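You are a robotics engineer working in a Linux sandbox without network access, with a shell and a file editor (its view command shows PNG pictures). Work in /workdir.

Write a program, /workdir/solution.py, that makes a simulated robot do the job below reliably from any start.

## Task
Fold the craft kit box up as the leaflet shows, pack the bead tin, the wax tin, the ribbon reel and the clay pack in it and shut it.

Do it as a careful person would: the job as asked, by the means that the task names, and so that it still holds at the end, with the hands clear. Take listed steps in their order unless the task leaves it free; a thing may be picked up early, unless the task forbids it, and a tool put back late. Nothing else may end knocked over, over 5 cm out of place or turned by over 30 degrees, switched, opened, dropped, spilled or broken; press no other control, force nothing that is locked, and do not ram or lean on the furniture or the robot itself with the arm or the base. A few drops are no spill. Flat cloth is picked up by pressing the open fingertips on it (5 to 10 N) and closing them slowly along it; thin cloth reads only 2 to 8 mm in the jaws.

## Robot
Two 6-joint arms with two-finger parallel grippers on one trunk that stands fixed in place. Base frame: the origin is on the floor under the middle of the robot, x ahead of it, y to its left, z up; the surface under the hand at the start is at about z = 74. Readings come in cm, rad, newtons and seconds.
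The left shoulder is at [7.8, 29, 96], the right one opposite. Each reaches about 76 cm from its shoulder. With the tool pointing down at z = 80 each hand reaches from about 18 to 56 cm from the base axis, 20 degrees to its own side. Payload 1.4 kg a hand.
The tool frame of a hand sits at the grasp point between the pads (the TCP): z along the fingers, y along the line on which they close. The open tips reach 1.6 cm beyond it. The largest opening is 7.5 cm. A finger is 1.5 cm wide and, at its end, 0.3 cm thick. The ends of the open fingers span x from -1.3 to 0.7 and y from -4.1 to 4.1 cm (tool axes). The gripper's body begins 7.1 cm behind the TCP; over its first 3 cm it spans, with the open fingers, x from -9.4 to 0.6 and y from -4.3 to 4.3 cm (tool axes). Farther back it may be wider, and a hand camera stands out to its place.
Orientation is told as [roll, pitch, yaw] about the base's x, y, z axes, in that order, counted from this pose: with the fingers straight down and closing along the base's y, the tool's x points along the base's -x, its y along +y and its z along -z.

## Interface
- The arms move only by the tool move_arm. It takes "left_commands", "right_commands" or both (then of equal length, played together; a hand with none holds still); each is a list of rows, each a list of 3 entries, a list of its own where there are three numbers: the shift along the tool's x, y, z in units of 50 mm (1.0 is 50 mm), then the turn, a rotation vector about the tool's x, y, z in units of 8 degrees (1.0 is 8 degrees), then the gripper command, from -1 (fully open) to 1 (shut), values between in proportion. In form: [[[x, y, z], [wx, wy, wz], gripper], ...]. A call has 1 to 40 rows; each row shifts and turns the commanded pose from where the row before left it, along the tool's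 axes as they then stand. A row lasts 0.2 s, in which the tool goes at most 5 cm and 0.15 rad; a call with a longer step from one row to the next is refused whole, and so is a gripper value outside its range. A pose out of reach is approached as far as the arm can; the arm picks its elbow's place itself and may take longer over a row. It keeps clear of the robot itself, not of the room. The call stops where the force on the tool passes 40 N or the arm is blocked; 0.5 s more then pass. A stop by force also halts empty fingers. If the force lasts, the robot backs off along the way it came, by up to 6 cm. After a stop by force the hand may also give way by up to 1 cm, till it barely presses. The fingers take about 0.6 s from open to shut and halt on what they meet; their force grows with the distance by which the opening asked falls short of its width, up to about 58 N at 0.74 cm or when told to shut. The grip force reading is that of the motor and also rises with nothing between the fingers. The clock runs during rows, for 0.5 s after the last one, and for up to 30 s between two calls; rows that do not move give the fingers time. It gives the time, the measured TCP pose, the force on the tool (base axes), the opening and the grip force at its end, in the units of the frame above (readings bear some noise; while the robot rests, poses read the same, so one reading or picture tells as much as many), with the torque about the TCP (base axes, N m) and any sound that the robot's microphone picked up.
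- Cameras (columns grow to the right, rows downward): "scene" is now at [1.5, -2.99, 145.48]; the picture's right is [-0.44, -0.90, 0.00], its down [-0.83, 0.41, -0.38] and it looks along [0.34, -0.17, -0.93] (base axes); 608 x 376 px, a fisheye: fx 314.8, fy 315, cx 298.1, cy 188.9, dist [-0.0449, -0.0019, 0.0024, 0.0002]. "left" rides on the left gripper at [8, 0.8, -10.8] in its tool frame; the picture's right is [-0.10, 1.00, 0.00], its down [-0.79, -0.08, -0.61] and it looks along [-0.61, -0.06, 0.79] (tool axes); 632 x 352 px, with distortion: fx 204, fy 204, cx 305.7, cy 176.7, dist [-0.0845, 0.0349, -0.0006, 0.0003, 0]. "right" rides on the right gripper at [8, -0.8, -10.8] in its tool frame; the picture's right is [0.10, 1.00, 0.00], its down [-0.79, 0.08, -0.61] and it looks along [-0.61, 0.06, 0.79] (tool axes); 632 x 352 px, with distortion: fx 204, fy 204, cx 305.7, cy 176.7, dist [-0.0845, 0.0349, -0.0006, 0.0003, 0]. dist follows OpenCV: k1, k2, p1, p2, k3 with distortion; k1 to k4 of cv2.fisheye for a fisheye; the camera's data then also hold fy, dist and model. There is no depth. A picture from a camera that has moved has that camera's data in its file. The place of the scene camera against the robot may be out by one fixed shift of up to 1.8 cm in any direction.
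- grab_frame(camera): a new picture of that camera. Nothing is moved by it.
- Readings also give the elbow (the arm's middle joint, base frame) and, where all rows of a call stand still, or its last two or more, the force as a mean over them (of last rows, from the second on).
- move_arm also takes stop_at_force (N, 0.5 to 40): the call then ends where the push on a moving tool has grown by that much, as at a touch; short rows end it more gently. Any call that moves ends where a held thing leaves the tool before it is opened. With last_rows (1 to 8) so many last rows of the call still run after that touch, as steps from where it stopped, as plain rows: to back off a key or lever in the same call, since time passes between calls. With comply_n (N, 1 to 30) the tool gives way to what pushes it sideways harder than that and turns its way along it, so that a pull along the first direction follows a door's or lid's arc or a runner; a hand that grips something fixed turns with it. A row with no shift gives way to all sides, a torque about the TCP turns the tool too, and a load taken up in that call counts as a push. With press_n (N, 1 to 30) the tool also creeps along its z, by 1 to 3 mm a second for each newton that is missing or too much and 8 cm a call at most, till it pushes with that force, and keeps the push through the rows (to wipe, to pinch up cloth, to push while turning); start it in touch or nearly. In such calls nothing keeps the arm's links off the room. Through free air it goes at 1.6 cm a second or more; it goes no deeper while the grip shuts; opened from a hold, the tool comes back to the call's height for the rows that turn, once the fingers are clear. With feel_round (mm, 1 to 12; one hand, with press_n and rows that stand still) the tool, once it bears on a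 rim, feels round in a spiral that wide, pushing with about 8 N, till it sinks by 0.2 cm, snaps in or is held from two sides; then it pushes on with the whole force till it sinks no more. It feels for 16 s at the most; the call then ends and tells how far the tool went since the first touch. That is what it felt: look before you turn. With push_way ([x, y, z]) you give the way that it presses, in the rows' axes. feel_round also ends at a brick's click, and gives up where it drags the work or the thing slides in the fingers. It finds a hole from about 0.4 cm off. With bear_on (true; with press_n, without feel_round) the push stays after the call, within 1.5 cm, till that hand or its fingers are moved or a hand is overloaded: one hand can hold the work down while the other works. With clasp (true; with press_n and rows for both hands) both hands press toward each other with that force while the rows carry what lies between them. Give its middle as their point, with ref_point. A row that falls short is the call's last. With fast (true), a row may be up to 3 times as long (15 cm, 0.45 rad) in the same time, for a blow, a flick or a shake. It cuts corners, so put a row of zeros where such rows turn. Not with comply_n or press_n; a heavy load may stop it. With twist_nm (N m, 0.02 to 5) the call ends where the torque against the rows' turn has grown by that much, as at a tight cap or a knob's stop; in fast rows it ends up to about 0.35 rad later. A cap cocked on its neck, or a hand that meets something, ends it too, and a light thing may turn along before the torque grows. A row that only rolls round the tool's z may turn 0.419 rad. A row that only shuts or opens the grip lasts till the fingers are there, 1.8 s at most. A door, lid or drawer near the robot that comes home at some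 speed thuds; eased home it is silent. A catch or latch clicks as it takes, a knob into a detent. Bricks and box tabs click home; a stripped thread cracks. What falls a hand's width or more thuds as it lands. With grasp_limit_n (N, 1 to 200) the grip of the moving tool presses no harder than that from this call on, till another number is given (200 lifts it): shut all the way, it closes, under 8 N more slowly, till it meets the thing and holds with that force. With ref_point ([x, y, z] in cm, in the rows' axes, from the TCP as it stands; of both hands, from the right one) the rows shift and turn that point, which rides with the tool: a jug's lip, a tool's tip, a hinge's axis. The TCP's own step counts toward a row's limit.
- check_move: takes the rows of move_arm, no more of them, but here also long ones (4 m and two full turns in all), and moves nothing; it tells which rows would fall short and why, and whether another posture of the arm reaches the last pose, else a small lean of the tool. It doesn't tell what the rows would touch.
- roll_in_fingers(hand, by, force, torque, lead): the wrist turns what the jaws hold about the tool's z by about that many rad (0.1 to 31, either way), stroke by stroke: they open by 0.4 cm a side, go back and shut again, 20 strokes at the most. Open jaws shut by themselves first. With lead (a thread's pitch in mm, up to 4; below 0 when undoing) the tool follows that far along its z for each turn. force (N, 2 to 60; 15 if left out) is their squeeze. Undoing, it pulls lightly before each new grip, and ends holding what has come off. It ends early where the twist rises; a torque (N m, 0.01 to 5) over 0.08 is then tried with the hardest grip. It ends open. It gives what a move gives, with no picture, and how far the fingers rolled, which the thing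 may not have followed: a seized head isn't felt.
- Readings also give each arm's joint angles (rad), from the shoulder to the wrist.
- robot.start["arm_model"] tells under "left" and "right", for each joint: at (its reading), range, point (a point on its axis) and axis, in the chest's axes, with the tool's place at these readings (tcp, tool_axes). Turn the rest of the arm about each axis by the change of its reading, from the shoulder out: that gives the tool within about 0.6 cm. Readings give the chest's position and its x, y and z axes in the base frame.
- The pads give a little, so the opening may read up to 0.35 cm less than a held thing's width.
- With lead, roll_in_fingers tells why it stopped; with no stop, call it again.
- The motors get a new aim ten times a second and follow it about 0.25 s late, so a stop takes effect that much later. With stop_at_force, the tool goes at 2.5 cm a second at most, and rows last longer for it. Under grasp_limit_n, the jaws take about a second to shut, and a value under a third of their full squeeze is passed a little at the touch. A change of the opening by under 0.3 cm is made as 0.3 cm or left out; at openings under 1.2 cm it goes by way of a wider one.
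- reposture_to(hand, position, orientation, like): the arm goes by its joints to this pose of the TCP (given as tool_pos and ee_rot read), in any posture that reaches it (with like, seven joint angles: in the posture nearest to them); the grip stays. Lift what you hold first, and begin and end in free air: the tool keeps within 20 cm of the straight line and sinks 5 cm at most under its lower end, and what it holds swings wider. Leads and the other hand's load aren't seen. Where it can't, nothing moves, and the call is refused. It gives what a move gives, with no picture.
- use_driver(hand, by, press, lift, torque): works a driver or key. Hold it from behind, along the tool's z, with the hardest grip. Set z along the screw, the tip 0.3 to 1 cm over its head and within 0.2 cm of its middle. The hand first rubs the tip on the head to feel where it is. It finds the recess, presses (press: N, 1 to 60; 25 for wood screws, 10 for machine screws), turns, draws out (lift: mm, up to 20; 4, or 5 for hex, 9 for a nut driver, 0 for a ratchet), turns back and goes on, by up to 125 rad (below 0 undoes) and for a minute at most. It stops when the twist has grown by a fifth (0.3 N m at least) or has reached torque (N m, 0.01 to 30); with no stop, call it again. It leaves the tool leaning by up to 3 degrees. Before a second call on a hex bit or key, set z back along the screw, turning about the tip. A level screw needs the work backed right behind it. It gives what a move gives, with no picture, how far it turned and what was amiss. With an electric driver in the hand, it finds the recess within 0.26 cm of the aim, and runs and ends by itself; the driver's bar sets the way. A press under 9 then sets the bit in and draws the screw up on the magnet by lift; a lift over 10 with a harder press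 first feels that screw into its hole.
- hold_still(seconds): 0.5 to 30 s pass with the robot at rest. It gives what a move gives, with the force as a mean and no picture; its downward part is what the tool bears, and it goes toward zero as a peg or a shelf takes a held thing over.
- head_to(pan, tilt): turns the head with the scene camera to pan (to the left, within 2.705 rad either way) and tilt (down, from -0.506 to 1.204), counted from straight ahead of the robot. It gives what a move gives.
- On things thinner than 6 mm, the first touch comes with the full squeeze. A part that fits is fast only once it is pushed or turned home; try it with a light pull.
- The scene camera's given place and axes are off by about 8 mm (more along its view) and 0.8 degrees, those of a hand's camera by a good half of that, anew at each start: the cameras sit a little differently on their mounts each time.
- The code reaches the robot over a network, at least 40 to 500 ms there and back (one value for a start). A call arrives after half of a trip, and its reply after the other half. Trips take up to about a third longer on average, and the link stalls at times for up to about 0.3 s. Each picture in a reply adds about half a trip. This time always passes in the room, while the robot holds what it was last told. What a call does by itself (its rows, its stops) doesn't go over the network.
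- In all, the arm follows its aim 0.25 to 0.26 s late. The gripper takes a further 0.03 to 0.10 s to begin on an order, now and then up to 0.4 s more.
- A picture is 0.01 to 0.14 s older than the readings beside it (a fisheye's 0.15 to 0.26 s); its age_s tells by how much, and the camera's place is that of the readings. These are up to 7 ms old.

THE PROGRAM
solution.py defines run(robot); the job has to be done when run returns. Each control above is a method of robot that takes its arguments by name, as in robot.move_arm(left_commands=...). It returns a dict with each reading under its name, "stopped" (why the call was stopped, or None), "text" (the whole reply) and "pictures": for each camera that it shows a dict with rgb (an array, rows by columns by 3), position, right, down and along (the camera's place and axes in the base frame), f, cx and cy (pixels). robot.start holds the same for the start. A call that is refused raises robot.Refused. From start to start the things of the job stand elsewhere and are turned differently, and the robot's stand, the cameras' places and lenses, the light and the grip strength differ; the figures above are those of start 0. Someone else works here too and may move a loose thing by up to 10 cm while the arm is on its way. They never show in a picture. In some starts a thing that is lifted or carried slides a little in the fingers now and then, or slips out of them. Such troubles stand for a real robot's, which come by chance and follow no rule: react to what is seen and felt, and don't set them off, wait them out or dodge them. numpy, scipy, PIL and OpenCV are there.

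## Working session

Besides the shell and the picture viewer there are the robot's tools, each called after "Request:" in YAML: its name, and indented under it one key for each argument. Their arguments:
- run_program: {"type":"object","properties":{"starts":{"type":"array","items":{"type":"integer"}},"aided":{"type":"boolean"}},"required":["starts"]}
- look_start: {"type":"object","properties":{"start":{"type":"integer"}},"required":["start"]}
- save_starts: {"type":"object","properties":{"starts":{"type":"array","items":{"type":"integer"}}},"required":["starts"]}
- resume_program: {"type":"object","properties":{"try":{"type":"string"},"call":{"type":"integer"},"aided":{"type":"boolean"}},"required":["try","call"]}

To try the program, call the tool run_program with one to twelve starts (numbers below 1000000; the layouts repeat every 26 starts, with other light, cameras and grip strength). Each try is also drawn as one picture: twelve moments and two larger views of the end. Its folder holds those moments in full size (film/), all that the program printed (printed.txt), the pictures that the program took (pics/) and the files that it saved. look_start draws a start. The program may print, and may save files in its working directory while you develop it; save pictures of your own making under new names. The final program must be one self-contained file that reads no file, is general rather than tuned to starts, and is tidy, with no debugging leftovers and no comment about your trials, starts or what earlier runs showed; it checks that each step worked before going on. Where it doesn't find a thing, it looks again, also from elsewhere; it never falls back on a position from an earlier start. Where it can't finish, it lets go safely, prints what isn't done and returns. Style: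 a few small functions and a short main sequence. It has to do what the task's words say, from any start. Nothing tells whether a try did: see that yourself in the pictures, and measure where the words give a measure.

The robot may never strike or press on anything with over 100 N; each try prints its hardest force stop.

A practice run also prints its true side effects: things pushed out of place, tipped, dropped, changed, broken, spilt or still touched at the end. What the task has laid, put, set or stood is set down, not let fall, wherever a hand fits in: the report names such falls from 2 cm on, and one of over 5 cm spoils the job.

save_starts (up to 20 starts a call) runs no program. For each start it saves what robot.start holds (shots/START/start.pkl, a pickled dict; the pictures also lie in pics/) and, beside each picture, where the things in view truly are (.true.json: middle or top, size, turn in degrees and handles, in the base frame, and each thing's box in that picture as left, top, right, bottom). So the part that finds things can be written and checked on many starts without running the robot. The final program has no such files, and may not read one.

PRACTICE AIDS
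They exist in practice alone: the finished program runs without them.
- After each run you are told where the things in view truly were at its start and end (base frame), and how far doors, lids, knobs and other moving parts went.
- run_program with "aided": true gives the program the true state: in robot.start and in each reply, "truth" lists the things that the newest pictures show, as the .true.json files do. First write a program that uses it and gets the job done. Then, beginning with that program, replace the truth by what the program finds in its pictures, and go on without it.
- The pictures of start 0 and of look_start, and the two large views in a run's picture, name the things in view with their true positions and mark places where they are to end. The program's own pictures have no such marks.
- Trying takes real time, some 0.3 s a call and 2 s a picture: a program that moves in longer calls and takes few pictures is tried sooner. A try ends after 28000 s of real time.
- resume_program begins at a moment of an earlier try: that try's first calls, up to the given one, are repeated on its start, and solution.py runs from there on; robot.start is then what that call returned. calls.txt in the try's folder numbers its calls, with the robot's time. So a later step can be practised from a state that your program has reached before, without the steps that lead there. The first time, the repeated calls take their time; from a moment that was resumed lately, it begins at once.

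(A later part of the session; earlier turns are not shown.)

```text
truly, at the start (base frame, cm): craft kit box middle [42.5, 20.7, 74.1], turned -52.0 degrees; bead tin middle [57.6, 2.5, 75.3], turned -137.0 degrees; craft kit box inside top [42.6, 20.8, 74.3], turned -52.0 degrees; wax tin middle [50.5, -4.0, 75.3], turned -137.0 degrees; ribbon reel middle [64.0, -4.6, 75.3], turned -137.0 degrees; clay pack middle [57.0, -11.1, 75.3], turned -137.0 degrees; craft kit box front wall middle [34.6, 14.4, 74.1], turned to -0.0 degrees (shut 90.0, open 0.0); craft kit box left side middle [35.7, 29.4, 74.1], turned to 0.0 degrees (shut 90.0, open 0.0); craft kit box wall top middle [32.4, 12.8, 74.1], turned to -0.0 degrees (shut 90.0, open 0.0); craft kit box left front ear middle [27.6, 23.0, 74.1], turned to -0.0 degrees (shut 90.0, open 0.0); craft kit box inner wall middle [30.3, 11.1, 74.1], turned to 0.0 degrees (shut 90.0, open 0.0); craft kit box back wall middle [50.4, 26.9, 74.1], turned to -0.0 degrees (shut 90.0, open 0.0); craft kit box right side middle [49.3, 12.0, 74.1], turned to 0.0 degrees (shut 90.0, open 0.0); craft kit box right front ear middle [41.3, 5.7, 74.1], turned to -0.0 degrees (shut 90.0, open 0.0); craft kit box left back ear middle [43.6, 35.5, 74.1], turned to 0.0 degrees (shut 90.0, open 0.0); craft kit box right back ear middle [57.2, 18.2, 74.1], turned to 0.0 degrees (shut 90.0, open 0.0)
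truly, at the end (base frame, cm): craft kit box middle [42.5, 20.7, 74.1], turned -52.0 degrees; bead tin middle [57.6, 2.5, 75.3], turned -137.0 degrees; craft kit box inside top [42.6, 20.8, 74.3], turned -52.0 degrees; wax tin middle [50.5, -4.0, 75.3], turned -137.0 degrees; ribbon reel middle [64.0, -4.6, 75.3], turned -137.0 degrees; clay pack middle [57.0, -11.1, 75.3], turned -137.0 degrees; craft kit box left side middle [35.7, 29.4, 74.1], turned to 0.0 degrees (shut 90.0, open 0.0); craft kit box left front ear middle [27.6, 23.0, 74.1], turned to -0.0 degrees (shut 90.0, open 0.0); craft kit box left back ear middle [43.6, 35.5, 74.1], turned to 0.0 degrees (shut 90.0, open 0.0); craft kit box front wall middle [34.6, 14.4, 74.1], turned to -0.0 degrees (shut 90.0, open 0.0); craft kit box wall top middle [32.4, 12.8, 74.1], turned to -0.0 degrees (shut 90.0, open 0.0); craft kit box inner wall middle [30.3, 11.1, 74.1], turned to 0.0 degrees (shut 90.0, open 0.0); craft kit box back wall middle [50.4, 26.9, 74.1], turned to -0.0 degrees (shut 90.0, open 0.0); box folding leaflet middle [22.7, 60.9, 87.3], turned -47.0 degrees; craft kit box left lid wing middle [52.0, 40.9, 74.1], turned to 0.0 degrees (shut 90.0, open 0.0); craft kit box right side middle [49.3, 12.0, 74.1], turned to 0.0 degrees (shut 90.0, open 0.0)
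truly, parts that move: craft kit box front wall turns from 90 (shut) to 0 (open) degrees: -0 at the start, -0 to -0 on the way, -0 at the end; craft kit box left side turns from 90 (shut) to 0 (open) degrees: 0 at the start, 0 to 0 on the way, 0 at the end; craft kit box wall top turns from 90 (shut) to 0 (open) degrees: -0 at the start, -0 to -0 on the way, -0 at the end; craft kit box left front ear turns from 90 (shut) to 0 (open) degrees: -0 at the start, -0 to -0 on the way, -0 at the end; craft kit box inner wall turns from 90 (shut) to 0 (open) degrees: 0 at the start, 0 to 0 on the way, 0 at the end; craft kit box back wall turns from 90 (shut) to 0 (open) degrees: -0 at the start, -0 to -0 on the way, -0 at the end; craft kit box right side turns from 90 (shut) to 0 (open) degrees: 0 at the start, 0 to 0 on the way, 0 at the end; craft kit box right front ear turns from 90 (shut) to 0 (open) degrees: -0 at the start, -0 to -0 on the way, -0 at the end

start 50: the program ran to its end; ended at 1452 s after 665 calls; force stops 1, the hardest at 40 N; side effects: none; picture: runs/066_start50/film.png
truly, at the start (base frame, cm): craft kit box middle [40.4, 20.2, 74.1], turned -105.0 degrees; bead tin middle [45.9, -11.0, 75.3], turned 173.0 degrees; craft kit box inside top [40.6, 20.2, 74.3], turned -105.0 degrees; wax tin middle [36.4, -9.9, 75.3], turned 173.0 degrees; ribbon reel middle [44.8, -20.5, 75.3], turned 173.0 degrees; clay pack middle [35.3, -19.4, 75.3], turned 173.0 degrees; craft kit box right front ear middle [27.7, 12.2, 74.1], turned to -0.0 degrees (shut 90.0, open 0.0); craft kit box right side middle [37.6, 9.5, 74.1], turned to 0.0 degrees (shut 90.0, open 0.0); supplies tray middle [40.6, -15.2, 74.5], turned 173.0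 degrees; craft kit box front wall middle [30.7, 22.8, 74.1], turned to -0.0 degrees (shut 90.0, open 0.0); craft kit box wall top middle [28.1, 23.5, 74.1], turned to -0.0 degrees (shut 90.0, open 0.0); craft kit box inner wall middle [25.5, 24.2, 74.1], turned to 0.0 degrees (shut 90.0, open 0.0); craft kit box right back ear middle [47.3, 6.9, 74.1], turned to 0.0 degrees (shut 90.0, open 0.0); craft kit box back wall middle [50.2, 17.6, 74.1], turned to -0.0 degrees (shut 90.0, open 0.0); craft kit box left front ear middle [33.4, 33.5, 74.1], turned to -0.0 degrees (shut 90.0, open 0.0); craft kit box left side middle [43.3, 30.9, 74.1], turned to 0.0 degrees (shut 90.0, open 0.0)
truly, at the end (base frame, cm): craft kit box middle [38.5, 9.6, 74.1], turned 12.0 degrees; craft kit box inside top [38.4, 9.8, 74.3], turned 12.0 degrees; craft kit box left back ear middle [31.1, 15.6, 76.6], turned to 89.4 degrees (shut 90.0, open 0.0); craft kit box back wall middle [36.9, 17.2, 76.6], turned to 87.4 degrees (shut 90.0, open 0.0); craft kit box lid middle [38.3, 10.3, 78.8], turned to 93.4 degrees (shut 90.0, open 0.0); craft kit box left lid wing middle [30.4, 8.4, 77.0], turned to 93.1 degrees (shut 90.0, open 0.0); craft kit box left side middle [30.0, 7.8, 76.6], turned to 89.7 degrees (shut 90.0, open 0.0); supplies tray middle [40.5, -15.3, 74.5], turned 173.0 degrees; craft kit box right side middle [46.9, 11.3, 76.6], turned to 89.7 degrees (shut 90.0, open 0.0); craft kit box wall top middle [40.0, 2.4, 79.0], turned to 82.0 degrees (shut 90.0, open 0.0); craft kit box lid flap middle [39.8, 3.2, 76.8], turned to 86.3 degrees (shut 90.0, open 0.0); craft kit box inner wall middle [39.9, 2.8, 76.7], turned to 97.1 degrees (shut 90.0, open 0.0); craft kit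 box front wall middle [40.0, 2.1, 76.6], turned to 89.5 degrees (shut 90.0, open 0.0)
truly, parts that move: craft kit box right front ear turns from 90 (shut) to 0 (open) degrees: -0 at the start, -21.6 to 166.1 on the way, 89.6 at the end; craft kit box right side turns from 90 (shut) to 0 (open) degrees: 0 at the start, 0 to 146.3 on the way, 89.7 at the end; craft kit box front wall turns from 90 (shut) to 0 (open) degrees: -0 at the start, -0 to 90.8 on the way, 89.5 at the end; craft kit box wall top turns from 90 (shut) to 0 (open) degrees: -0 at the start, -0 to 91.6 on the way, 82 at the end; craft kit box inner wall turns from 90 (shut) to 0 (open) degrees: 0 at the start, 0 to 110.3 on the way, 97.1 at the end; craft kit box right back ear turns from 90 (shut) to 0 (open) degrees: 0 at the start, -21.7 to 166.2 on the way, 90 at the end; craft kit box back wall turns from 90 (shut) to 0 (open) degrees: -0 at the start, -1.3 to 90.5 on the way, 87.4 at the end; craft kit box left front ear turns from 90 (shut) to 0 (open) degrees: -0 at the start, -19.5 to 161.4 on the way, 89.6 at the end

start 30: the program ran to its end; ended at 1131 s after 547 calls; force stops 0; side effects: none; picture: runs/066_start30/film.png
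truly, at the start (base frame, cm): craft kit box middle [38.1, 19.3, 74.1], turned -90.0 degrees; bead tin middle [43.5, -5.7, 75.3], turned 161.0 degrees; craft kit box inside top [38.3, 19.3, 74.3], turned -90.0 degrees; wax tin middle [34.5, -2.5, 75.3], turned 161.0 degrees; ribbon reel middle [40.4, -14.7, 75.3], turned 161.0 degrees; clay pack middle [31.3, -11.6, 75.3], turned 161.0 degrees; craft kit box front wall middle [28.1, 19.4, 74.1], turned to -0.0 degrees (shut 90.0, open 0.0); craft kit box wall top middle [25.3, 19.4, 74.1], turned to -0.0 degrees (shut 90.0, open 0.0); craft kit box inner wall middle [22.6, 19.4, 74.1], turned to 0.0 degrees (shut 90.0, open 0.0); craft kit box left side middle [38.2, 30.3, 74.1], turned to 0.0 degrees (shut 90.0, open 0.0); craft kit box right side middle [38.1, 8.2, 74.1], turned to 0.0 degrees (shut 90.0, open 0.0); craft kit box left front ear middle [28.0, 30.4, 74.1], turned to -0.0 degrees (shut 90.0, open 0.0); craft kit box right front ear middle [27.8, 8.3, 74.1], turned to -0.0 degrees (shut 90.0, open 0.0); craft kit box back wall middle [48.2, 19.2, 74.1], turned to -0.0 degrees (shut 90.0, open 0.0); craft kit box left back ear middle [48.3, 30.2, 74.1], turned to 0.0 degrees (shut 90.0, open 0.0); craft kit box right back ear middle [48.1, 8.1, 74.1], turned to 0.0 degrees (shut 90.0, open 0.0)
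truly, at the end (base frame, cm): craft kit box middle [31.5, 22.3, 74.1], turned 174.0 degrees; craft kit box wall top middle [32.3, 29.6, 79.0], turned to 84.9 degrees (shut 90.0, open 0.0); craft kit box lid middle [31.4, 21.6, 78.8], turned to 93.7 degrees (shut 90.0, open 0.0); craft kit box lid flap middle [32.2, 28.8, 76.7], turned to 86.0 degrees (shut 90.0, open 0.0); craft kit box inner wall middle [32.2, 29.3, 76.6], turned to 94.2 degrees (shut 90.0, open 0.0); craft kit box front wall middle [32.3, 30.0, 76.6], turned to 89.4 degrees (shut 90.0, open 0.0); craft kit box right lid wing middle [23.4, 22.8, 77.0], turned to 93.4 degrees (shut 90.0, open 0.0); craft kit box right side middle [22.9, 23.3, 76.6], turned to 89.7 degrees (shut 90.0, open 0.0); craft kit box right back ear middle [24.7, 15.7, 76.6], turned to 89.4 degrees (shut 90.0, open 0.0); craft kit box back wall middle [30.6, 14.6, 76.6], turned to 87.4 degrees (shut 90.0, open 0.0); craft kit box left side middle [40.1, 21.3, 76.6], turned to 89.7 degrees (shut 90.0, open 0.0); supplies tray middle [37.5, -8.7, 74.5], turned 161.0 degrees
truly, parts that move: craft kit box front wall turns from 90 (shut) to 0 (open) degrees: -0 at the start, -0 to 90.6 on the way, 89.4 at the end; craft kit box wall top turns from 90 (shut) to 0 (open) degrees: -0 at the start, -0 to 97.1 on the way, 84.9 at the end; craft kit box inner wall turns from 90 (shut) to 0 (open) degrees: 0 at the start, 0 to 107.1 on the way, 94.2 at the end; craft kit box left side turns from 90 (shut) to 0 (open) degrees: 0 at the start, 0 to 144.7 on the way, 89.7 at the end; craft kit box right side turns from 90 (shut) to 0 (open) degrees: 0 at the start, 0 to 142.7 on the way, 89.7 at the end; craft kit box left front ear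 turns from 90 (shut) to 0 (open) degrees: -0 at the start, -21.7 to 154.5 on the way, 89.7 at the end; craft kit box right front ear turns from 90 (shut) to 0 (open) degrees: -0 at the start, -16.3 to 162.4 on the way, 89.6 at the end; craft kit box back wall turns from 90 (shut) to 0 (open) degrees: -0 at the start, -0.9 to 90.5 on the way, 87.4 at the end

start 37: the program ran to its end; ended at 1272 s after 531 calls; force stops 0; side effects: none; picture: runs/066_start37/film.png
truly, at the start (base frame, cm): craft kit box middle [35.8, 20.2, 74.1], turned -103.0 degrees; bead tin middle [32.3, -17.2, 75.3], turned 3.0 degrees; craft kit box inside top [35.9, 20.2, 74.3], turned -103.0 degrees; wax tin middle [41.9, -16.6, 75.3], turned 3.0 degrees; ribbon reel middle [31.8, -7.6, 75.3], turned 3.0 degrees; clay pack middle [41.4, -7.0, 75.3], turned 3.0 degrees; supplies tray middle [36.8, -12.1, 74.5], turned 3.0 degrees; craft kit box right front ear middle [23.4, 11.7, 74.1], turned to -0.0 degrees (shut 90.0, open 0.0); craft kit box right side middle [33.3, 9.4, 74.1], turned to 0.0 degrees (shut 90.0, open 0.0); craft kit box front wall middle [25.9, 22.4, 74.1], turned to -0.0 degrees (shut 90.0, open 0.0); craft kit box wall top middle [23.3, 23.0, 74.1], turned to -0.0 degrees (shut 90.0, open 0.0); craft kit box inner wall middle [20.6, 23.6, 74.1], turned to 0.0 degrees (shut 90.0, open 0.0); craft kit box right back ear middle [43.1, 7.2, 74.1], turned to 0.0 degrees (shut 90.0, open 0.0); craft kit box back wall middle [45.6, 18.0, 74.1], turned to -0.0 degrees (shut 90.0, open 0.0); craft kit box left front ear middle [28.2, 33.2, 74.1], turned to -0.0 degrees (shut 90.0, open 0.0); craft kit box right lid wing middle [53.0, 6.1,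 74.1], turned to 0.0 degrees (shut 90.0, open 0.0)
truly, at the end (base frame, cm): craft kit box middle [36.1, 14.4, 74.1], turned -176.0 degrees; craft kit box wall top middle [35.6, 21.7, 79.0], turned to 85.2 degrees (shut 90.0, open 0.0); craft kit box front wall middle [35.5, 22.1, 76.6], turned to 89.4 degrees (shut 90.0, open 0.0); craft kit box lid flap middle [35.6, 20.9, 76.8], turned to 86.5 degrees (shut 90.0, open 0.0); craft kit box inner wall middle [35.6, 21.3, 76.6], turned to 93.9 degrees (shut 90.0, open 0.0); craft kit box lid middle [36.2, 13.7, 78.9], turned to 93.1 degrees (shut 90.0, open 0.0); craft kit box right lid wing middle [28.1, 13.4, 77.1], turned to 95.4 degrees (shut 90.0, open 0.0); craft kit box right side middle [27.5, 13.8, 76.6], turned to 89.8 degrees (shut 90.0, open 0.0); supplies tray middle [36.9, -12.1, 74.5], turned 3.0 degrees; craft kit box left side middle [44.7, 15.0, 76.6], turned to 89.8 degrees (shut 90.0, open 0.0); craft kit box right back ear middle [30.7, 6.6, 76.6], turned to 89.4 degrees (shut 90.0, open 0.0); craft kit box back wall middle [36.7, 6.6, 76.6], turned to 87.4 degrees (shut 90.0, open 0.0)
truly, parts that move: craft kit box right front ear turns from 90 (shut) to 0 (open) degrees: -0 at the start, -18.9 to 166.9 on the way, 89.6 at the end; craft kit box right side turns from 90 (shut) to 0 (open) degrees: 0 at the start, 0 to 144.7 on the way, 89.8 at the end; craft kit box front wall turns from 90 (shut) to 0 (open) degrees: -0 at the start, -0 to 90.8 on the way, 89.4 at the end; craft kit box wall top turns from 90 (shut) to 0 (open) degrees: -0 at the start, -0 to 91.6 on the way, 85.2 at the end; craft kit box inner wall turns from 90 (shut) to 0 (open) degrees: 0 at the start, 0 to 103.8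 on the way, 93.9 at the end; craft kit box right back ear turns from 90 (shut) to 0 (open) degrees: 0 at the start, -19 to 164.4 on the way, 89.4 at the end; craft kit box back wall turns from 90 (shut) to 0 (open) degrees: -0 at the start, -0.7 to 90.5 on the way, 87.4 at the end; craft kit box left front ear turns from 90 (shut) to 0 (open) degrees: -0 at the start, -21.4 to 155.2 on the way, 89.9 at the end

start 43: the program ran to its end; ended at 1174 s after 555 calls; force stops 0; side effects: none; picture: runs/066_start43/film.png
truly, at the start (base frame, cm): craft kit box middle [40.3, 11.7, 74.1], turned -82.0 degrees; bead tin middle [51.0, -32.5, 75.3], turned 83.0 degrees; craft kit box inside top [40.4, 11.8, 74.3], turned -82.0 degrees; wax tin middle [52.2, -23.0, 75.3], turned 83.0 degrees; ribbon reel middle [41.5, -31.4, 75.3], turned 83.0 degrees; clay pack middle [42.7, -21.8, 75.3], turned 83.0 degrees; craft kit box inner wall middle [24.9, 9.5, 74.1], turned to -0.0 degrees (shut 90.0, open 0.0); craft kit box wall top middle [27.6, 9.9, 74.1], turned to -0.0 degrees (shut 90.0, open 0.0); craft kit box front wall middle [30.3, 10.3, 74.1], turned to -0.0 degrees (shut 90.0, open 0.0); craft kit box right front ear middle [31.8, -0.7, 74.1], turned to -0.0 degrees (shut 90.0, open 0.0); craft kit box left front ear middle [28.5, 21.2, 74.1], turned to -0.0 degrees (shut 90.0, open 0.0); craft kit box right side middle [41.9, 0.8, 74.1], turned to 0.0 degrees (shut 90.0, open 0.0); craft kit box left side middle [38.7, 22.7, 74.1], turned to 0.0 degrees (shut 90.0, open 0.0); craft kit box back wall middle [50.2, 13.2, 74.1], turned to -0.0 degrees (shut 90.0, open 0.0); craft kit box right back ear middle [51.8, 2.3, 74.1], turned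 to 0.0 degrees (shut 90.0, open 0.0); craft kit box left back ear middle [48.6, 24.1, 74.1], turned to 0.0 degrees (shut 90.0, open 0.0)
truly, at the end (base frame, cm): craft kit box middle [41.1, 10.1, 74.1], turned -156.0 degrees; craft kit box wall top middle [38.1, 16.9, 79.0], turned to 87.6 degrees (shut 90.0, open 0.0); craft kit box front wall middle [38.0, 17.2, 76.6], turned to 89.4 degrees (shut 90.0, open 0.0); craft kit box inner wall middle [38.3, 16.5, 76.6], turned to 91.5 degrees (shut 90.0, open 0.0); craft kit box lid flap middle [38.5, 16.1, 76.8], turned to 86.2 degrees (shut 90.0, open 0.0); craft kit box lid middle [41.4, 9.5, 78.8], turned to 93.5 degrees (shut 90.0, open 0.0); craft kit box right lid wing middle [33.9, 6.5, 77.0], turned to 94.4 degrees (shut 90.0, open 0.0); supplies tray middle [46.9, -27.2, 74.5], turned 83.0 degrees; craft kit box right side middle [33.2, 6.6, 76.6], turned to 89.7 degrees (shut 90.0, open 0.0); craft kit box left side middle [49.0, 13.6, 76.6], turned to 89.8 degrees (shut 90.0, open 0.0); craft kit box right back ear middle [38.6, 1.0, 76.6], turned to 89.4 degrees (shut 90.0, open 0.0); craft kit box back wall middle [44.2, 3.0, 76.6], turned to 87.4 degrees (shut 90.0, open 0.0)
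truly, parts that move: craft kit box inner wall turns from 90 (shut) to 0 (open) degrees: -0 at the start, -0 to 106.4 on the way, 91.5 at the end; craft kit box wall top turns from 90 (shut) to 0 (open) degrees: -0 at the start, -0.1 to 97.2 on the way, 87.6 at the end; craft kit box front wall turns from 90 (shut) to 0 (open) degrees: -0 at the start, -0 to 90.9 on the way, 89.4 at the end; craft kit box right front ear turns from 90 (shut) to 0 (open) degrees: -0 at the start, -26.5 to 163.6 on the way, 89.6 at the end; craft kit box left front ear turns from 90 (shut) to 0 (open) degrees: -0 at the start, -23.3 to 161.1 on the way, 89.6 at the end; craft kit box right side turns from 90 (shut) to 0 (open) degrees: 0 at the start, 0 to 148.1 on the way, 89.7 at the end; craft kit box left side turns from 90 (shut) to 0 (open) degrees: 0 at the start, 0 to 146.8 on the way, 89.8 at the end; craft kit box back wall turns from 90 (shut) to 0 (open) degrees: -0 at the start, -0.9 to 90.5 on the way, 87.4 at the end

start 44: the program ran to its end; ended at 1192 s after 564 calls; force stops 0; side effects: none; picture: runs/066_start44/film.png
truly, at the start (base frame, cm): craft kit box middle [31.8, 15.6, 74.1], turned -104.0 degrees; bead tin middle [44.9, -18.8, 75.3], turned 89.0 degrees; craft kit box inside top [32.0, 15.6, 74.3], turned -104.0 degrees; wax tin middle [45.0, -9.2, 75.3], turned 89.0 degrees; ribbon reel middle [35.3, -18.7, 75.3], turned 89.0 degrees; clay pack middle [35.4, -9.1, 75.3], turned 89.0 degrees; craft kit box back wall middle [41.6, 13.2, 74.1], turned to -0.0 degrees (shut 90.0, open 0.0); craft kit box left side middle [34.5, 26.3, 74.1], turned to 0.0 degrees (shut 90.0, open 0.0); supplies tray middle [40.2, -14.0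, 74.5], turned 89.0 degrees; craft kit box left back ear middle [44.2, 23.9, 74.1], turned to 0.0 degrees (shut 90.0, open 0.0); craft kit box front wall middle [22.0, 18.0, 74.1], turned to -0.0 degrees (shut 90.0, open 0.0); craft kit box right side middle [29.2, 4.8, 74.1], turned to 0.0 degrees (shut 90.0, open 0.0); craft kit box left front ear middle [24.5, 28.8, 74.1], turned to -0.0 degrees (shut 90.0, open 0.0); craft kit box wall top middle [19.4, 18.7, 74.1], turned to -0.0 degrees (shut 90.0, open 0.0); craft kit box right back ear middle [38.9, 2.5, 74.1], turned to 0.0 degrees (shut 90.0, open 0.0); craft kit box lid middle [50.9, 10.9, 74.1], turned to 0.0 degrees (shut 90.0, open 0.0)
truly, at the end (base frame, cm): craft kit box middle [38.0, 14.1, 74.1], turned 177.0 degrees; craft kit box wall top middle [38.4, 21.4, 79.0], turned to 88.5 degrees (shut 90.0, open 0.0); craft kit box front wall middle [38.4, 21.8, 76.6], turned to 89.4 degrees (shut 90.0, open 0.0); craft kit box inner wall middle [38.4, 21.1, 76.6], turned to 90.6 degrees (shut 90.0, open 0.0); craft kit box lid flap middle [38.4, 20.6, 76.7], turned to 86.0 degrees (shut 90.0, open 0.0); craft kit box right lid wing middle [30.1, 14.0, 77.0], turned to 98.0 degrees (shut 90.0, open 0.0); craft kit box right side middle [29.4, 14.5, 76.6], turned to 90.5 degrees (shut 90.0, open 0.0); craft kit box lid middle [38.0, 13.4, 78.8], turned to 93.6 degrees (shut 90.0, open 0.0); craft kit box right back ear middle [31.8, 7.0, 76.5], turned to 89.4 degrees (shut 90.0, open 0.0); supplies tray middle [40.2, -14.1, 74.5], turned 89.0 degrees; craft kit box left side middle [46.7, 13.7, 76.6], turned to 89.7 degrees (shut 90.0, open 0.0); craft kit box back wall middle [37.7, 6.3, 76.6], turned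 to 87.4 degrees (shut 90.0, open 0.0); box folding leaflet middle [56.7, 56.9, 87.3], turned -85.0 degrees
truly, parts that move: craft kit box back wall turns from 90 (shut) to 0 (open) degrees: -0 at the start, -1 to 90.5 on the way, 87.4 at the end; craft kit box left side turns from 90 (shut) to 0 (open) degrees: 0 at the start, 0 to 145.2 on the way, 89.7 at the end; craft kit box left back ear turns from 90 (shut) to 0 (open) degrees: 0 at the start, -18.8 to 170.1 on the way, 90 at the end; craft kit box front wall turns from 90 (shut) to 0 (open) degrees: -0 at the start, -0 to 90.8 on the way, 89.4 at the end; craft kit box right side turns from 90 (shut) to 0 (open) degrees: 0 at the start, 0 to 145.6 on the way, 90.5 at the end; craft kit box left front ear turns from 90 (shut) to 0 (open) degrees: -0 at the start, -18.6 to 165.8 on the way, 89.6 at the end; craft kit box wall top turns from 90 (shut) to 0 (open) degrees: -0 at the start, -0 to 92.9 on the way, 88.5 at the end; craft kit box right back ear turns from 90 (shut) to 0 (open) degrees: 0 at the start, -19.7 to 169.1 on the way, 89.4 at the end

start 46: the program ran to its end; ended at 1398 s after 585 calls; force stops 0; side effects: none; picture: runs/066_start46/film.png
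truly, at the start (base frame, cm): craft kit box middle [39.7, 16.0, 74.1], turned -31.0 degrees; bead tin middle [58.8, -4.1, 75.3], turned -17.0 degrees; craft kit box inside top [39.7, 16.2, 74.3], turned -31.0 degrees; wax tin middle [68.0, -6.9, 75.3], turned -17.0 degrees; ribbon reel middle [61.6, 5.1, 75.3], turned -17.0 degrees; clay pack middle [70.8, 2.2, 75.3], turned -17.0 degrees; craft kit box left side middle [30.1, 21.7, 74.1], turned to 0.0 degrees (shut 90.0, open 0.0); craft kit box front wall middle [34.5, 7.4, 74.1], turned to -0.0 degrees (shut 90.0, open 0.0); craft kit box left front ear middle [24.9, 12.9, 74.1], turned to -0.0 degrees (shut 90.0, open 0.0); craft kit box back wall middle [44.8, 24.7, 74.1], turned to -0.0 degrees (shut 90.0, open 0.0); craft kit box wall top middle [33.1, 5.0, 74.1], turned to -0.0 degrees (shut 90.0, open 0.0); craft kit box left back ear middle [35.3, 30.3, 74.1], turned to 0.0 degrees (shut 90.0, open 0.0); craft kit box inner wall middle [31.7, 2.7, 74.1], turned to 0.0 degrees (shut 90.0, open 0.0); craft kit box right side middle [49.2, 10.3, 74.1], turned to 0.0 degrees (shut 90.0, open 0.0); craft kit box right front ear middle [43.9, 1.6, 74.1], turned to -0.0 degrees (shut 90.0, open 0.0); craft kit box right back ear middle [54.3, 19.0, 74.1], turned to 0.0 degrees (shut 90.0, open 0.0)
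truly, at the end (base frame, cm): craft kit box middle [34.8, -3.4, 74.1], turned -14.0 degrees; craft kit box inside top [34.8, -3.2, 74.3], turned -14.0 degrees; craft kit box wall top middle [33.0, -10.5, 79.0], turned to 86.7 degrees (shut 90.0, open 0.0); craft kit box front wall middle [32.9, -10.8, 76.6], turned to 89.4 degrees (shut 90.0, open 0.0); craft kit box inner wall middle [33.1, -10.2, 76.6], turned to 92.4 degrees (shut 90.0, open 0.0); craft kit box lid flap middle [33.2, -9.7, 76.5], turned to 85.3 degrees (shut 90.0, open 0.0); craft kit box left back ear middle [30.8, 5.2, 76.6], turned to 89.4 degrees (shut 90.0, open 0.0); craft kit box lid middle [35.0, -2.7, 78.7], turned to 94.4 degrees (shut 90.0, open 0.0); craft kit box back wall middle [36.7, 4.1, 76.6], turned to 87.5 degrees (shut 90.0, open 0.0); craft kit box left lid wing middle [27.1, -1.0, 76.9], turned to 94.9 degrees (shut 90.0, open 0.0); craft kit box left side middle [26.4, -1.3, 76.6], turned to 89.7 degrees (shut 90.0, open 0.0); craft kit box right side middle [43.2, -5.5, 76.6], turned to 89.7 degrees (shut 90.0, open 0.0); box folding leaflet middle [19.3, 57.7, 87.3], turned -59.0 degrees
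truly, parts that move: craft kit box left side turns from 90 (shut) to 0 (open) degrees: 0 at the start, 0 to 145.4 on the way, 89.7 at the end; craft kit box front wall turns from 90 (shut) to 0 (open) degrees: -0 at the start, -0 to 90.8 on the way, 89.4 at the end; craft kit box left front ear turns from 90 (shut) to 0 (open) degrees: -0 at the start, -19.4 to 170.6 on the way, 89.6 at the end; craft kit box back wall turns from 90 (shut) to 0 (open) degrees: -0 at the start, -0.5 to 90.5 on the way, 87.5 at the end; craft kit box wall top turns from 90 (shut) to 0 (open) degrees: -0 at the start, -1.3 to 98.4 on the way, 86.7 at the end; craft kit box left back ear turns from 90 (shut) to 0 (open) degrees: 0 at the start, -19.6 to 168.8 on the way, 89.4 at the end; craft kit box inner wall turns from 90 (shut) to 0 (open) degrees: 0 at the start, -0.1 to 107.2 on the way, 92.4 at the end; craft kit box right side turns from 90 (shut) to 0 (open) degrees: 0 at the start, 0 to 143.9 on the way, 89.7 at the end

start 49: the program ran to its end; ended at 1456 s after 626 calls; force stops 1, the hardest at 40 N; side effects: none; picture: runs/066_start49/film.png
truly, at the start (base frame, cm): craft kit box middle [31.6, 20.5, 74.1], turned -103.0 degrees; bead tin middle [32.0, -12.5, 75.3], turned -74.0 degrees; craft kit box inside top [31.8, 20.5, 74.3], turned -103.0 degrees; wax tin middle [34.6, -21.7, 75.3], turned -74.0 degrees; ribbon reel middle [41.2, -9.9, 75.3], turned -74.0 degrees; clay pack middle [43.8, -19.1, 75.3], turned -74.0 degrees; supplies tray middle [37.9, -15.8, 74.5], turned -74.0 degrees; craft kit box right side middle [29.1, 9.7, 74.1], turned to 0.0 degrees (shut 90.0, open 0.0); craft kit box right back ear middle [38.9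, 7.5, 74.1], turned to 0.0 degrees (shut 90.0, open 0.0); craft kit box back wall middle [41.4, 18.3, 74.1], turned to -0.0 degrees (shut 90.0, open 0.0); craft kit box front wall middle [21.8, 22.8, 74.1], turned to -0.0 degrees (shut 90.0, open 0.0); craft kit box right front ear middle [19.1, 12.0, 74.1], turned to -0.0 degrees (shut 90.0, open 0.0); craft kit box wall top middle [19.1, 23.4, 74.1], turned to -0.0 degrees (shut 90.0, open 0.0); craft kit box left side middle [34.1, 31.3, 74.1], turned to 0.0 degrees (shut 90.0, open 0.0); craft kit box inner wall middle [16.5, 24.0, 74.1], turned to -0.0 degrees (shut 90.0, open 0.0); craft kit box left back ear middle [43.8, 29.1, 74.1], turned to 0.0 degrees (shut 90.0, open 0.0)
truly, at the end (base frame, cm): craft kit box middle [40.6, 10.3, 74.1], turned -167.0 degrees; craft kit box wall top middle [38.9, 17.5, 79.0], turned to 81.2 degrees (shut 90.0, open 0.0); craft kit box right front ear middle [33.3, 16.2, 76.6], turned to 89.6 degrees (shut 90.0, open 0.0); craft kit box front wall middle [38.8, 17.8, 76.6], turned to 89.5 degrees (shut 90.0, open 0.0); craft kit box inner wall middle [39.0, 17.1, 76.7], turned to 97.9 degrees (shut 90.0, open 0.0); craft kit box lid flap middle [39.1, 16.7, 76.6], turned to 85.5 degrees (shut 90.0, open 0.0); craft kit box lid middle [40.7, 9.7, 78.7], turned to 94.2 degrees (shut 90.0, open 0.0); supplies tray middle [37.9, -15.8, 74.5], turned -74.0 degrees; craft kit box right lid wing middle [32.8, 8.1, 76.9], turned to 94.1 degrees (shut 90.0, open 0.0); craft kit box right side middle [32.1, 8.4, 76.6], turned to 89.8 degrees (shut 90.0, open 0.0); craft kit box left side middle [49.0, 12.3, 76.6], turned to 89.7 degrees (shut 90.0, open 0.0); craft kit box right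 back ear middle [36.4, 1.8, 76.6], turned to 89.4 degrees (shut 90.0, open 0.0); craft kit box back wall middle [42.3, 2.8, 76.6], turned to 87.5 degrees (shut 90.0, open 0.0); box folding leaflet middle [54.9, 56.1, 87.3], turned -95.0 degrees
truly, parts that move: craft kit box right side turns from 90 (shut) to 0 (open) degrees: 0 at the start, 0 to 142 on the way, 89.8 at the end; craft kit box right back ear turns from 90 (shut) to 0 (open) degrees: 0 at the start, -13.8 to 158.7 on the way, 89.4 at the end; craft kit box back wall turns from 90 (shut) to 0 (open) degrees: -0 at the start, -1 to 90.5 on the way, 87.5 at the end; craft kit box front wall turns from 90 (shut) to 0 (open) degrees: -0 at the start, -0.1 to 90.8 on the way, 89.5 at the end; craft kit box right front ear turns from 90 (shut) to 0 (open) degrees: -0 at the start, -13.8 to 162.4 on the way, 89.6 at the end; craft kit box wall top turns from 90 (shut) to 0 (open) degrees: -0 at the start, -0.1 to 96.2 on the way, 81.2 at the end; craft kit box left side turns from 90 (shut) to 0 (open) degrees: 0 at the start, 0 to 144.4 on the way, 89.7 at the end; craft kit box inner wall turns from 90 (shut) to 0 (open) degrees: -0 at the start, -0 to 105.6 on the way, 97.9 at the end

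start 51: the program ran to its end; ended at 1132 s after 559 calls; force stops 0; side effects: none; picture: runs/066_start51/film.png
truly, at the start (base frame, cm): craft kit box middle [29.4, 15.4, 74.1], turned -86.0 degrees; bead tin middle [44.1, -15.4, 75.3], turned 115.0 degrees; craft kit box inside top [29.6, 15.4, 74.3], turned -86.0 degrees; wax tin middle [40.0, -6.8, 75.3], turned 115.0 degrees; ribbon reel middle [35.4, -19.5, 75.3], turned 115.0 degrees; clay pack middle [31.3, -10.8, 75.3], turned 115.0 degrees; supplies tray middle [37.7, -13.1, 74.5], turned 115.0 degrees; craft kit box right side middle [30.2, 4.4, 74.1], turned to 0.0 degrees (shut 90.0, open 0.0); craft kit box back wall middle [39.5, 16.1, 74.1], turned to -0.0 degrees (shut 90.0, open 0.0); craft kit box right back ear middle [40.1, 5.1, 74.1], turned to 0.0 degrees (shut 90.0, open 0.0); craft kit box front wall middle [19.4, 14.8, 74.1], turned to -0.0 degrees (shut 90.0, open 0.0); craft kit box right front ear middle [19.9, 3.7, 74.1], turned to -0.0 degrees (shut 90.0, open 0.0); craft kit box wall top middle [16.6, 14.6, 74.1], turned to -0.0 degrees (shut 90.0, open 0.0); craft kit box left side middle [28.7, 26.5, 74.1], turned to 0.0 degrees (shut 90.0, open 0.0); craft kit box left back ear middle [38.7, 27.1, 74.1], turned to 0.0 degrees (shut 90.0, open 0.0); craft kit box inner wall middle [14.0, 14.4, 74.1], turned to -0.0 degrees (shut 90.0, open 0.0)
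truly, at the end (base frame, cm): craft kit box inside top [33.2, 13.9, 74.3], turned -170.0 degrees; craft kit box wall top middle [32.0, 21.3, 79.0], turned to 85.1 degrees (shut 90.0, open 0.0); craft kit box front wall middle [31.9, 21.7, 76.6], turned to 89.4 degrees (shut 90.0, open 0.0); craft kit box inner wall middle [32.0, 21.0, 76.6], turned to 94.0 degrees (shut 90.0, open 0.0); craft kit box lid flap middle [32.1, 20.5, 76.3], turned to 84.6 degrees (shut 90.0, open 0.0); craft kit box lid middle [33.3, 13.4, 78.6], turned to 95.1 degrees (shut 90.0, open 0.0); craft kit box right lid wing middle [25.3, 12.2, 76.8], turned to 93.0 degrees (shut 90.0, open 0.0); craft kit box right side middle [24.7, 12.6, 76.6], turned to 89.8 degrees (shut 90.0, open 0.0); supplies tray middle [37.7, -13.2, 74.5], turned 115.0 degrees; craft kit box left side middle [41.7, 15.6, 76.6], turned to 89.8 degrees (shut 90.0, open 0.0); craft kit box back wall middle [34.5, 6.4, 76.6], turned to 87.5 degrees (shut 90.0, open 0.0)
truly, parts that move: craft kit box right side turns from 90 (shut) to 0 (open) degrees: 0 at the start, 0 to 145.8 on the way, 89.8 at the end; craft kit box back wall turns from 90 (shut) to 0 (open) degrees: -0 at the start, -1 to 90.5 on the way, 87.5 at the end; craft kit box right back ear turns from 90 (shut) to 0 (open) degrees: 0 at the start, -21.1 to 168.3 on the way, 89.4 at the end; craft kit box front wall turns from 90 (shut) to 0 (open) degrees: -0 at the start, -0 to 91.2 on the way, 89.4 at the end; craft kit box right front ear turns from 90 (shut) to 0 (open) degrees: -0 at the start, -21 to 166.6 on the way, 89.6 at the end; craft kit box wall top turns from 90 (shut) to 0 (open) degrees: -0 at the start, -0 to 94.7 on the way, 85.1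 at the end; craft kit box left side turns from 90 (shut) to 0 (open) degrees: 0 at the start, 0 to 143.4 on the way, 89.8 at the end; craft kit box left back ear turns from 90 (shut) to 0 (open) degrees: 0 at the start, -17.5 to 169.9 on the way, 90 at the end
```

```bash
cd /workdir && cat runs/066_start47/log.txt | cut -c1-220 | tail -30; cat runs/066_start47/printed.txt | tail; cat runs/066_start47/calls.txt | cut -c1-120; ls runs/066_start47
```

```text
FAILED the blank, the tray or the leaflet was not found
last [42.5 20.7 y38] 
end real 22
1 1.4 s head_to
2 1.8 s grab_frame
3 2.5 s grab_frame
4 3.8 s reposture_to
5 5.9 s move_arm
6 7.0 s reposture_to
7 9.1 s move_arm
8 10.9 s head_to
9 11.3 s grab_frame
10 11.9 s grab_frame
11 13.8 s reposture_to
12 15.5 s move_arm
13 16.6 s reposture_to
14 18.3 s move_arm
15 19.8 s head_to
16 20.2 s grab_frame
17 20.8 s grab_frame
18 22.3 s reposture_to
19 24.0 s move_arm
20 25.1 s reposture_to
21 27.0 s move_arm
22 28.6 s head_to
23 29.0 s grab_frame
24 29.6 s grab_frame
25 30.4 s grab_frame
calls.txt
film
film.png
log.txt
look000l.jpg
look000s.jpg
look001l.jpg
look001s.jpg
look002l.jpg
look002s.jpg
moves.txt
pics
printed.txt
shots.pkl
solution.py
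```

```bash
cd /workdir && for s in 33 41 42 50 30 37 43 44 46 49 51; do echo "== $s"; grep -E "pick c|lay c|NUDGE|items|seen|draw c|sighted|not done|Failed|Halted" runs/066_start$s/log.txt | cut -c1-130; done
```

```text
== 33
 pick c521 clay pack r3 20.0,3.8 True w3.8 dz-0.0 F0
 lay c530 clay pack r0 -2.00,3.25 h-90 True dz-0.1 F1
 pick c538 bead tin l7 38.0,4.8 True w4.6 dz0.7 F8
 lay c547 bead tin l3 3.70,-3.25 h180 True dz0.1 F2
 pick c555 wax tin l7 30.0,4.2 True w4.1 dz0.7 F4
 lay c564 wax tin l0 -2.00,-3.25 h135 True dz0.0 F4
 pick c572 ribbon reel r5 30.0,4.6 True w4.9 dz-0.1 F2
 lay c581 ribbon reel r8 3.70,3.25 h-135 True dz0.2 F0
   items 4.7,-3.3,1.2 -1.3,-3.5,1.2 3.3,2.6,1.2 -1.7,3.7,1.2
   seen 21.3+-0.0
   seen 88.0+92.4
== 41
 pick c476 bead tin l8 30.0,4.8 True w4.7 dz0.6 F4
 lay c485 bead tin l0 3.70,3.25 h15 True dz0.1 F8
 pick c493 wax tin r7 38.0,4.2 True w4.1 dz0.1 F4
 lay c503 wax tin r5 -2.00,-3.25 h-0 True dz0.2 F3
 pick c512 ribbon reel l7 38.0,4.6 True w4.9 dz0.6 F5
 lay c521 ribbon reel l5 -2.00,3.25 h-0 True dz0.2 F10
 draw c527 [57.1 -5.4 47.8] [-3.7 -1.5  0. ] true 58.3,-7.3,74.5 y135
 pick c535 clay pack r30 45.0,5.6 True w5.6 dz0.1 F4
 lay c545 clay pack r31 3.70,-3.25 h-0 True dz-0.1 F4
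   items 3.3,3.3,1.2 -2.1,-3.4,1.2 -2.7,3.5,1.2 3.6,-3.3,1.2
   seen 23.6+-0.0
   seen 87.7+90.7
== 42
 pick c431 clay pack r2 20.0,3.8 True w3.8 dz0.3 F6
 lay c440 clay pack r2 -2.00,3.25 h-90 True dz0.5 F4
 pick c448 bead tin r5 30.0,4.8 True w4.7 dz0.3 F6
 lay c460 bead tin r8 3.70,3.25 h-45 True dz0.2 F2
 pick c468 wax tin l5 30.0,4.2 True w4.1 dz0.7 F5
 lay c477 wax tin l0 -2.00,-3.25 h135 True dz0.0 F4
 pick c493 ribbon reel r2 20.0,4.6 True w4.9 dz-0.1 F-0
 lay c502 ribbon reel r0 3.70,-3.25 h15 True dz0.3 F5
   items 3.0,3.7,1.2 -1.0,-3.3,1.2 4.3,-3.0,1.2 -3.6,3.5,1.2
   seen 22.1+-0.1
   seen 89.0+91.0
== 50
 pick c554 clay pack r0 10.0,3.8 True w3.8 dz-0.3 F-0
 lay c563 clay pack r3 -2.00,3.25 h-90 True dz0.2 F3
 NUDGE c565 clay pack
 pick c571 clay pack r14 20.0,5.6 True w5.6 dz0.2 F3
 pick c584 bead tin r2 20.0,4.8 True w4.7 dz-0.1 F4
 lay c593 bead tin r2 3.70,3.25 h-0 True dz-0.0 F3
 pick c601 wax tin l3 20.0,4.2 True w4.1 dz0.4 F8
 lay c610 wax tin l0 -2.00,-3.25 h135 True dz-0.0 F4
 pick c618 ribbon reel r2 20.0,4.6 True w4.9 dz0.0 F0
 lay c627 ribbon reel r16 3.70,-3.25 h-45 True dz0.2 F8
   items 3.5,3.2,1.2 -1.6,-3.0,1.2 4.5,-4.2,1.2 -1.8,3.1,1.2
   seen 21.5+-0.1
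   seen 88.4+91.6
== 30
 pick c446 clay pack l15 20.0,5.6 True w5.6 dz0.4 F6
 lay c455 clay pack l8 -2.00,-3.25 h-0 True dz0.2 F4
 pick c463 bead tin l3 20.0,4.8 True w4.7 dz0.3 F4
 lay c472 bead tin l0 3.70,3.25 h45 True dz0.1 F8
 pick c480 wax tin l0 10.0,4.2 True w4.1 dz0.4 F6
 lay c489 wax tin l0 -2.00,3.25 h-45 True dz0.1 F4
 pick c497 ribbon reel l5 30.0,4.6 True w4.9 dz0.5 F5
 lay c506 ribbon reel l2 3.70,-3.25 h30 True dz0.1 F9
   items 2.9,3.2,1.2 -2.3,3.3,1.2 2.7,-3.0,1.2 -2.4,-2.9,1.2
   seen 19.6+-0.0
   seen 88.8+91.0
== 37
 pick c426 clay pack l3 20.0,3.8 True w3.8 dz0.8 F7
 lay c435 clay pack l2 -2.00,-3.25 h-90 True dz0.2 F2
 pick c443 bead tin l5 30.0,4.8 True w4.7 dz0.7 F5
 lay c452 bead tin l0 3.70,-3.25 h-0 True dz0.3 F10
 pick c460 wax tin l5 30.0,4.2 True w4.0 dz0.8 F6
 lay c469 wax tin l2 -2.00,3.25 h105 True dz0.6 F8
 pick c477 ribbon reel l2 20.0,4.6 True w4.9 dz0.5 F6
 lay c486 ribbon reel l1 3.70,3.25 h45 True dz0.2 F9
   items 1.7,-3.2,1.2 -1.9,2.1,2.0 2.8,3.5,1.2 -2.6,-2.7,1.2
   seen 22.2+-0.0
   seen 88.5+91.9
== 43
 pick c447 clay pack r2 20.0,3.8 True w3.8 dz-0.3 F2
 lay c456 clay pack r5 -2.00,-3.25 h90 True dz-0.1 F2
 pick c464 bead tin r2 20.0,4.8 True w4.6 dz-0.2 F1
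 lay c473 bead tin r17 3.70,-3.25 h45 True dz0.3 F2
 pick c488 wax tin r2 20.0,4.2 True w4.1 dz-0.0 F0
 lay c497 wax tin r2 -2.00,3.25 h105 True dz0.2 F4
 pick c505 ribbon reel r2 20.0,4.6 True w4.9 dz-0.0 F1
 lay c514 ribbon reel r2 3.70,3.25 h45 True dz0.3 F3
   items 3.6,-2.9,1.2 -1.9,2.7,1.2 3.9,3.2,1.2 -2.2,-2.5,1.2
   seen 24.6+-0.0
   seen 87.9+91.7
== 44
 pick c463 clay pack l0 10.0,3.8 True w3.8 dz0.7 F6
 lay c472 clay pack l1 -2.00,3.25 h-90 True dz0.1 F7
 pick c480 wax tin l8 20.0,4.2 True w4.0 dz0.5 F5
 lay c489 wax tin l0 -2.00,-3.25 h-105 True dz0.1 F6
 pick c497 bead tin l7 38.0,4.8 True w4.7 dz0.7 F6
 lay c506 bead tin l2 3.70,-3.25 h-15 True dz0.1 F8
 pick c514 ribbon reel l5 30.0,4.6 True w4.9 dz0.7 F6
 lay c523 ribbon reel l2 3.70,3.25 h30 True dz0.2 F8
   items 2.4,-2.5,1.2 -2.1,-2.2,1.2 3.0,3.4,1.2 -2.0,4.2,1.2
   seen 24.0+-0.1
   seen 88.5+91.5
== 46
 pick c459 bead tin r5 30.0,4.8 True w4.7 dz-0.1 F1
 lay c468 bead tin r0 3.70,-3.25 h-15 True dz-0.0 F5
 pick c476 ribbon reel l12 30.0,4.6 True w4.9 dz0.3 F4
 lay c485 ribbon reel l0 3.70,3.25 h180 True dz-0.1 F4
 pick c493 wax tin r25 45.0,4.2 True w4.1 dz-0.3 F2
 lay c502 wax tin r2 -2.00,-3.25 h-15 True dz0.0 F1
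 draw c508 [63.3 -0.8 73.7] [-3.7  1.6  0. ] true 63.7,-0.2,74.5 y164
 draw c514 [63.2 -1.  74.2] [-3.6  1.8  0. ] true 63.0,0.2,74.5 y164
 draw c520 [61.7  0.4 77.6] [-3.6  1.7  0. ] true 60.9,0.9,74.5 y161
 draw c523 [60.1  0.2 71.4] [-4.5  2.  -0. ] true 60.9,0.9,74.5 y161
 pick c530 clay pack l54 45.0,3.8 True w3.8 dz0.3 F4
 lay c539 clay pack l17 -2.00,3.25 h180 True dz0.7 F7
   items 3.3,-3.3,1.2 -1.7,-3.3,1.2 3.7,3.6,1.2 -1.7,3.1,2.1
   seen 20.0+0.0
   seen 88.5+91.5
== 49
 pick c521 clay pack l8 38.0,3.8 True w3.8 dz0.6 F5
 lay c530 clay pack l5 -2.00,-3.25 h-90 True dz0.2 F3
 pick c538 bead tin r0 10.0,4.8 True w4.7 dz0.1 F4
 lay c547 bead tin r2 3.70,-3.25 h135 True dz0.2 F1
 pick c555 wax tin r2 20.0,4.2 True w4.1 dz-0.0 F2
 lay c564 wax tin r2 -2.00,3.25 h120 True dz0.1 F4
 pick c572 ribbon reel l3 20.0,4.6 True w4.9 dz0.3 F6
 lay c581 ribbon reel l0 3.70,3.25 h45 True dz0.1 F6
   items 3.2,-3.4,1.2 -2.8,3.4,1.2 2.7,3.5,1.2 -2.1,-2.2,1.2
   seen 18.8+-0.0
   seen 86.3+95.5
== 51
 pick c423 clay pack l5 10.0,3.8 True w3.8 dz0.5 F5
 lay c433 clay pack l1 -2.00,3.25 h-90 True dz0.1 F3
 pick c441 bead tin l5 30.0,4.8 True w4.7 dz0.5 F5
 lay c450 bead tin l2 3.70,-3.25 h-45 True dz0.3 F6
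 pick c458 wax tin l3 20.0,4.2 True w4.0 dz0.5 F4
 lay c467 wax tin l5 3.70,3.25 h-30 True dz0.1 F5
 pick c483 ribbon reel r2 20.0,4.6 True w4.9 dz0.3 F5
 lay c499 ribbon reel r7 -2.00,-3.25 h-0 True dz1.0 F5
   items 4.0,-2.5,1.2 2.5,3.7,1.2 -0.9,-2.3,1.2 -1.9,4.2,1.2
   seen 21.1+-0.0
   seen 87.6+90.9
```

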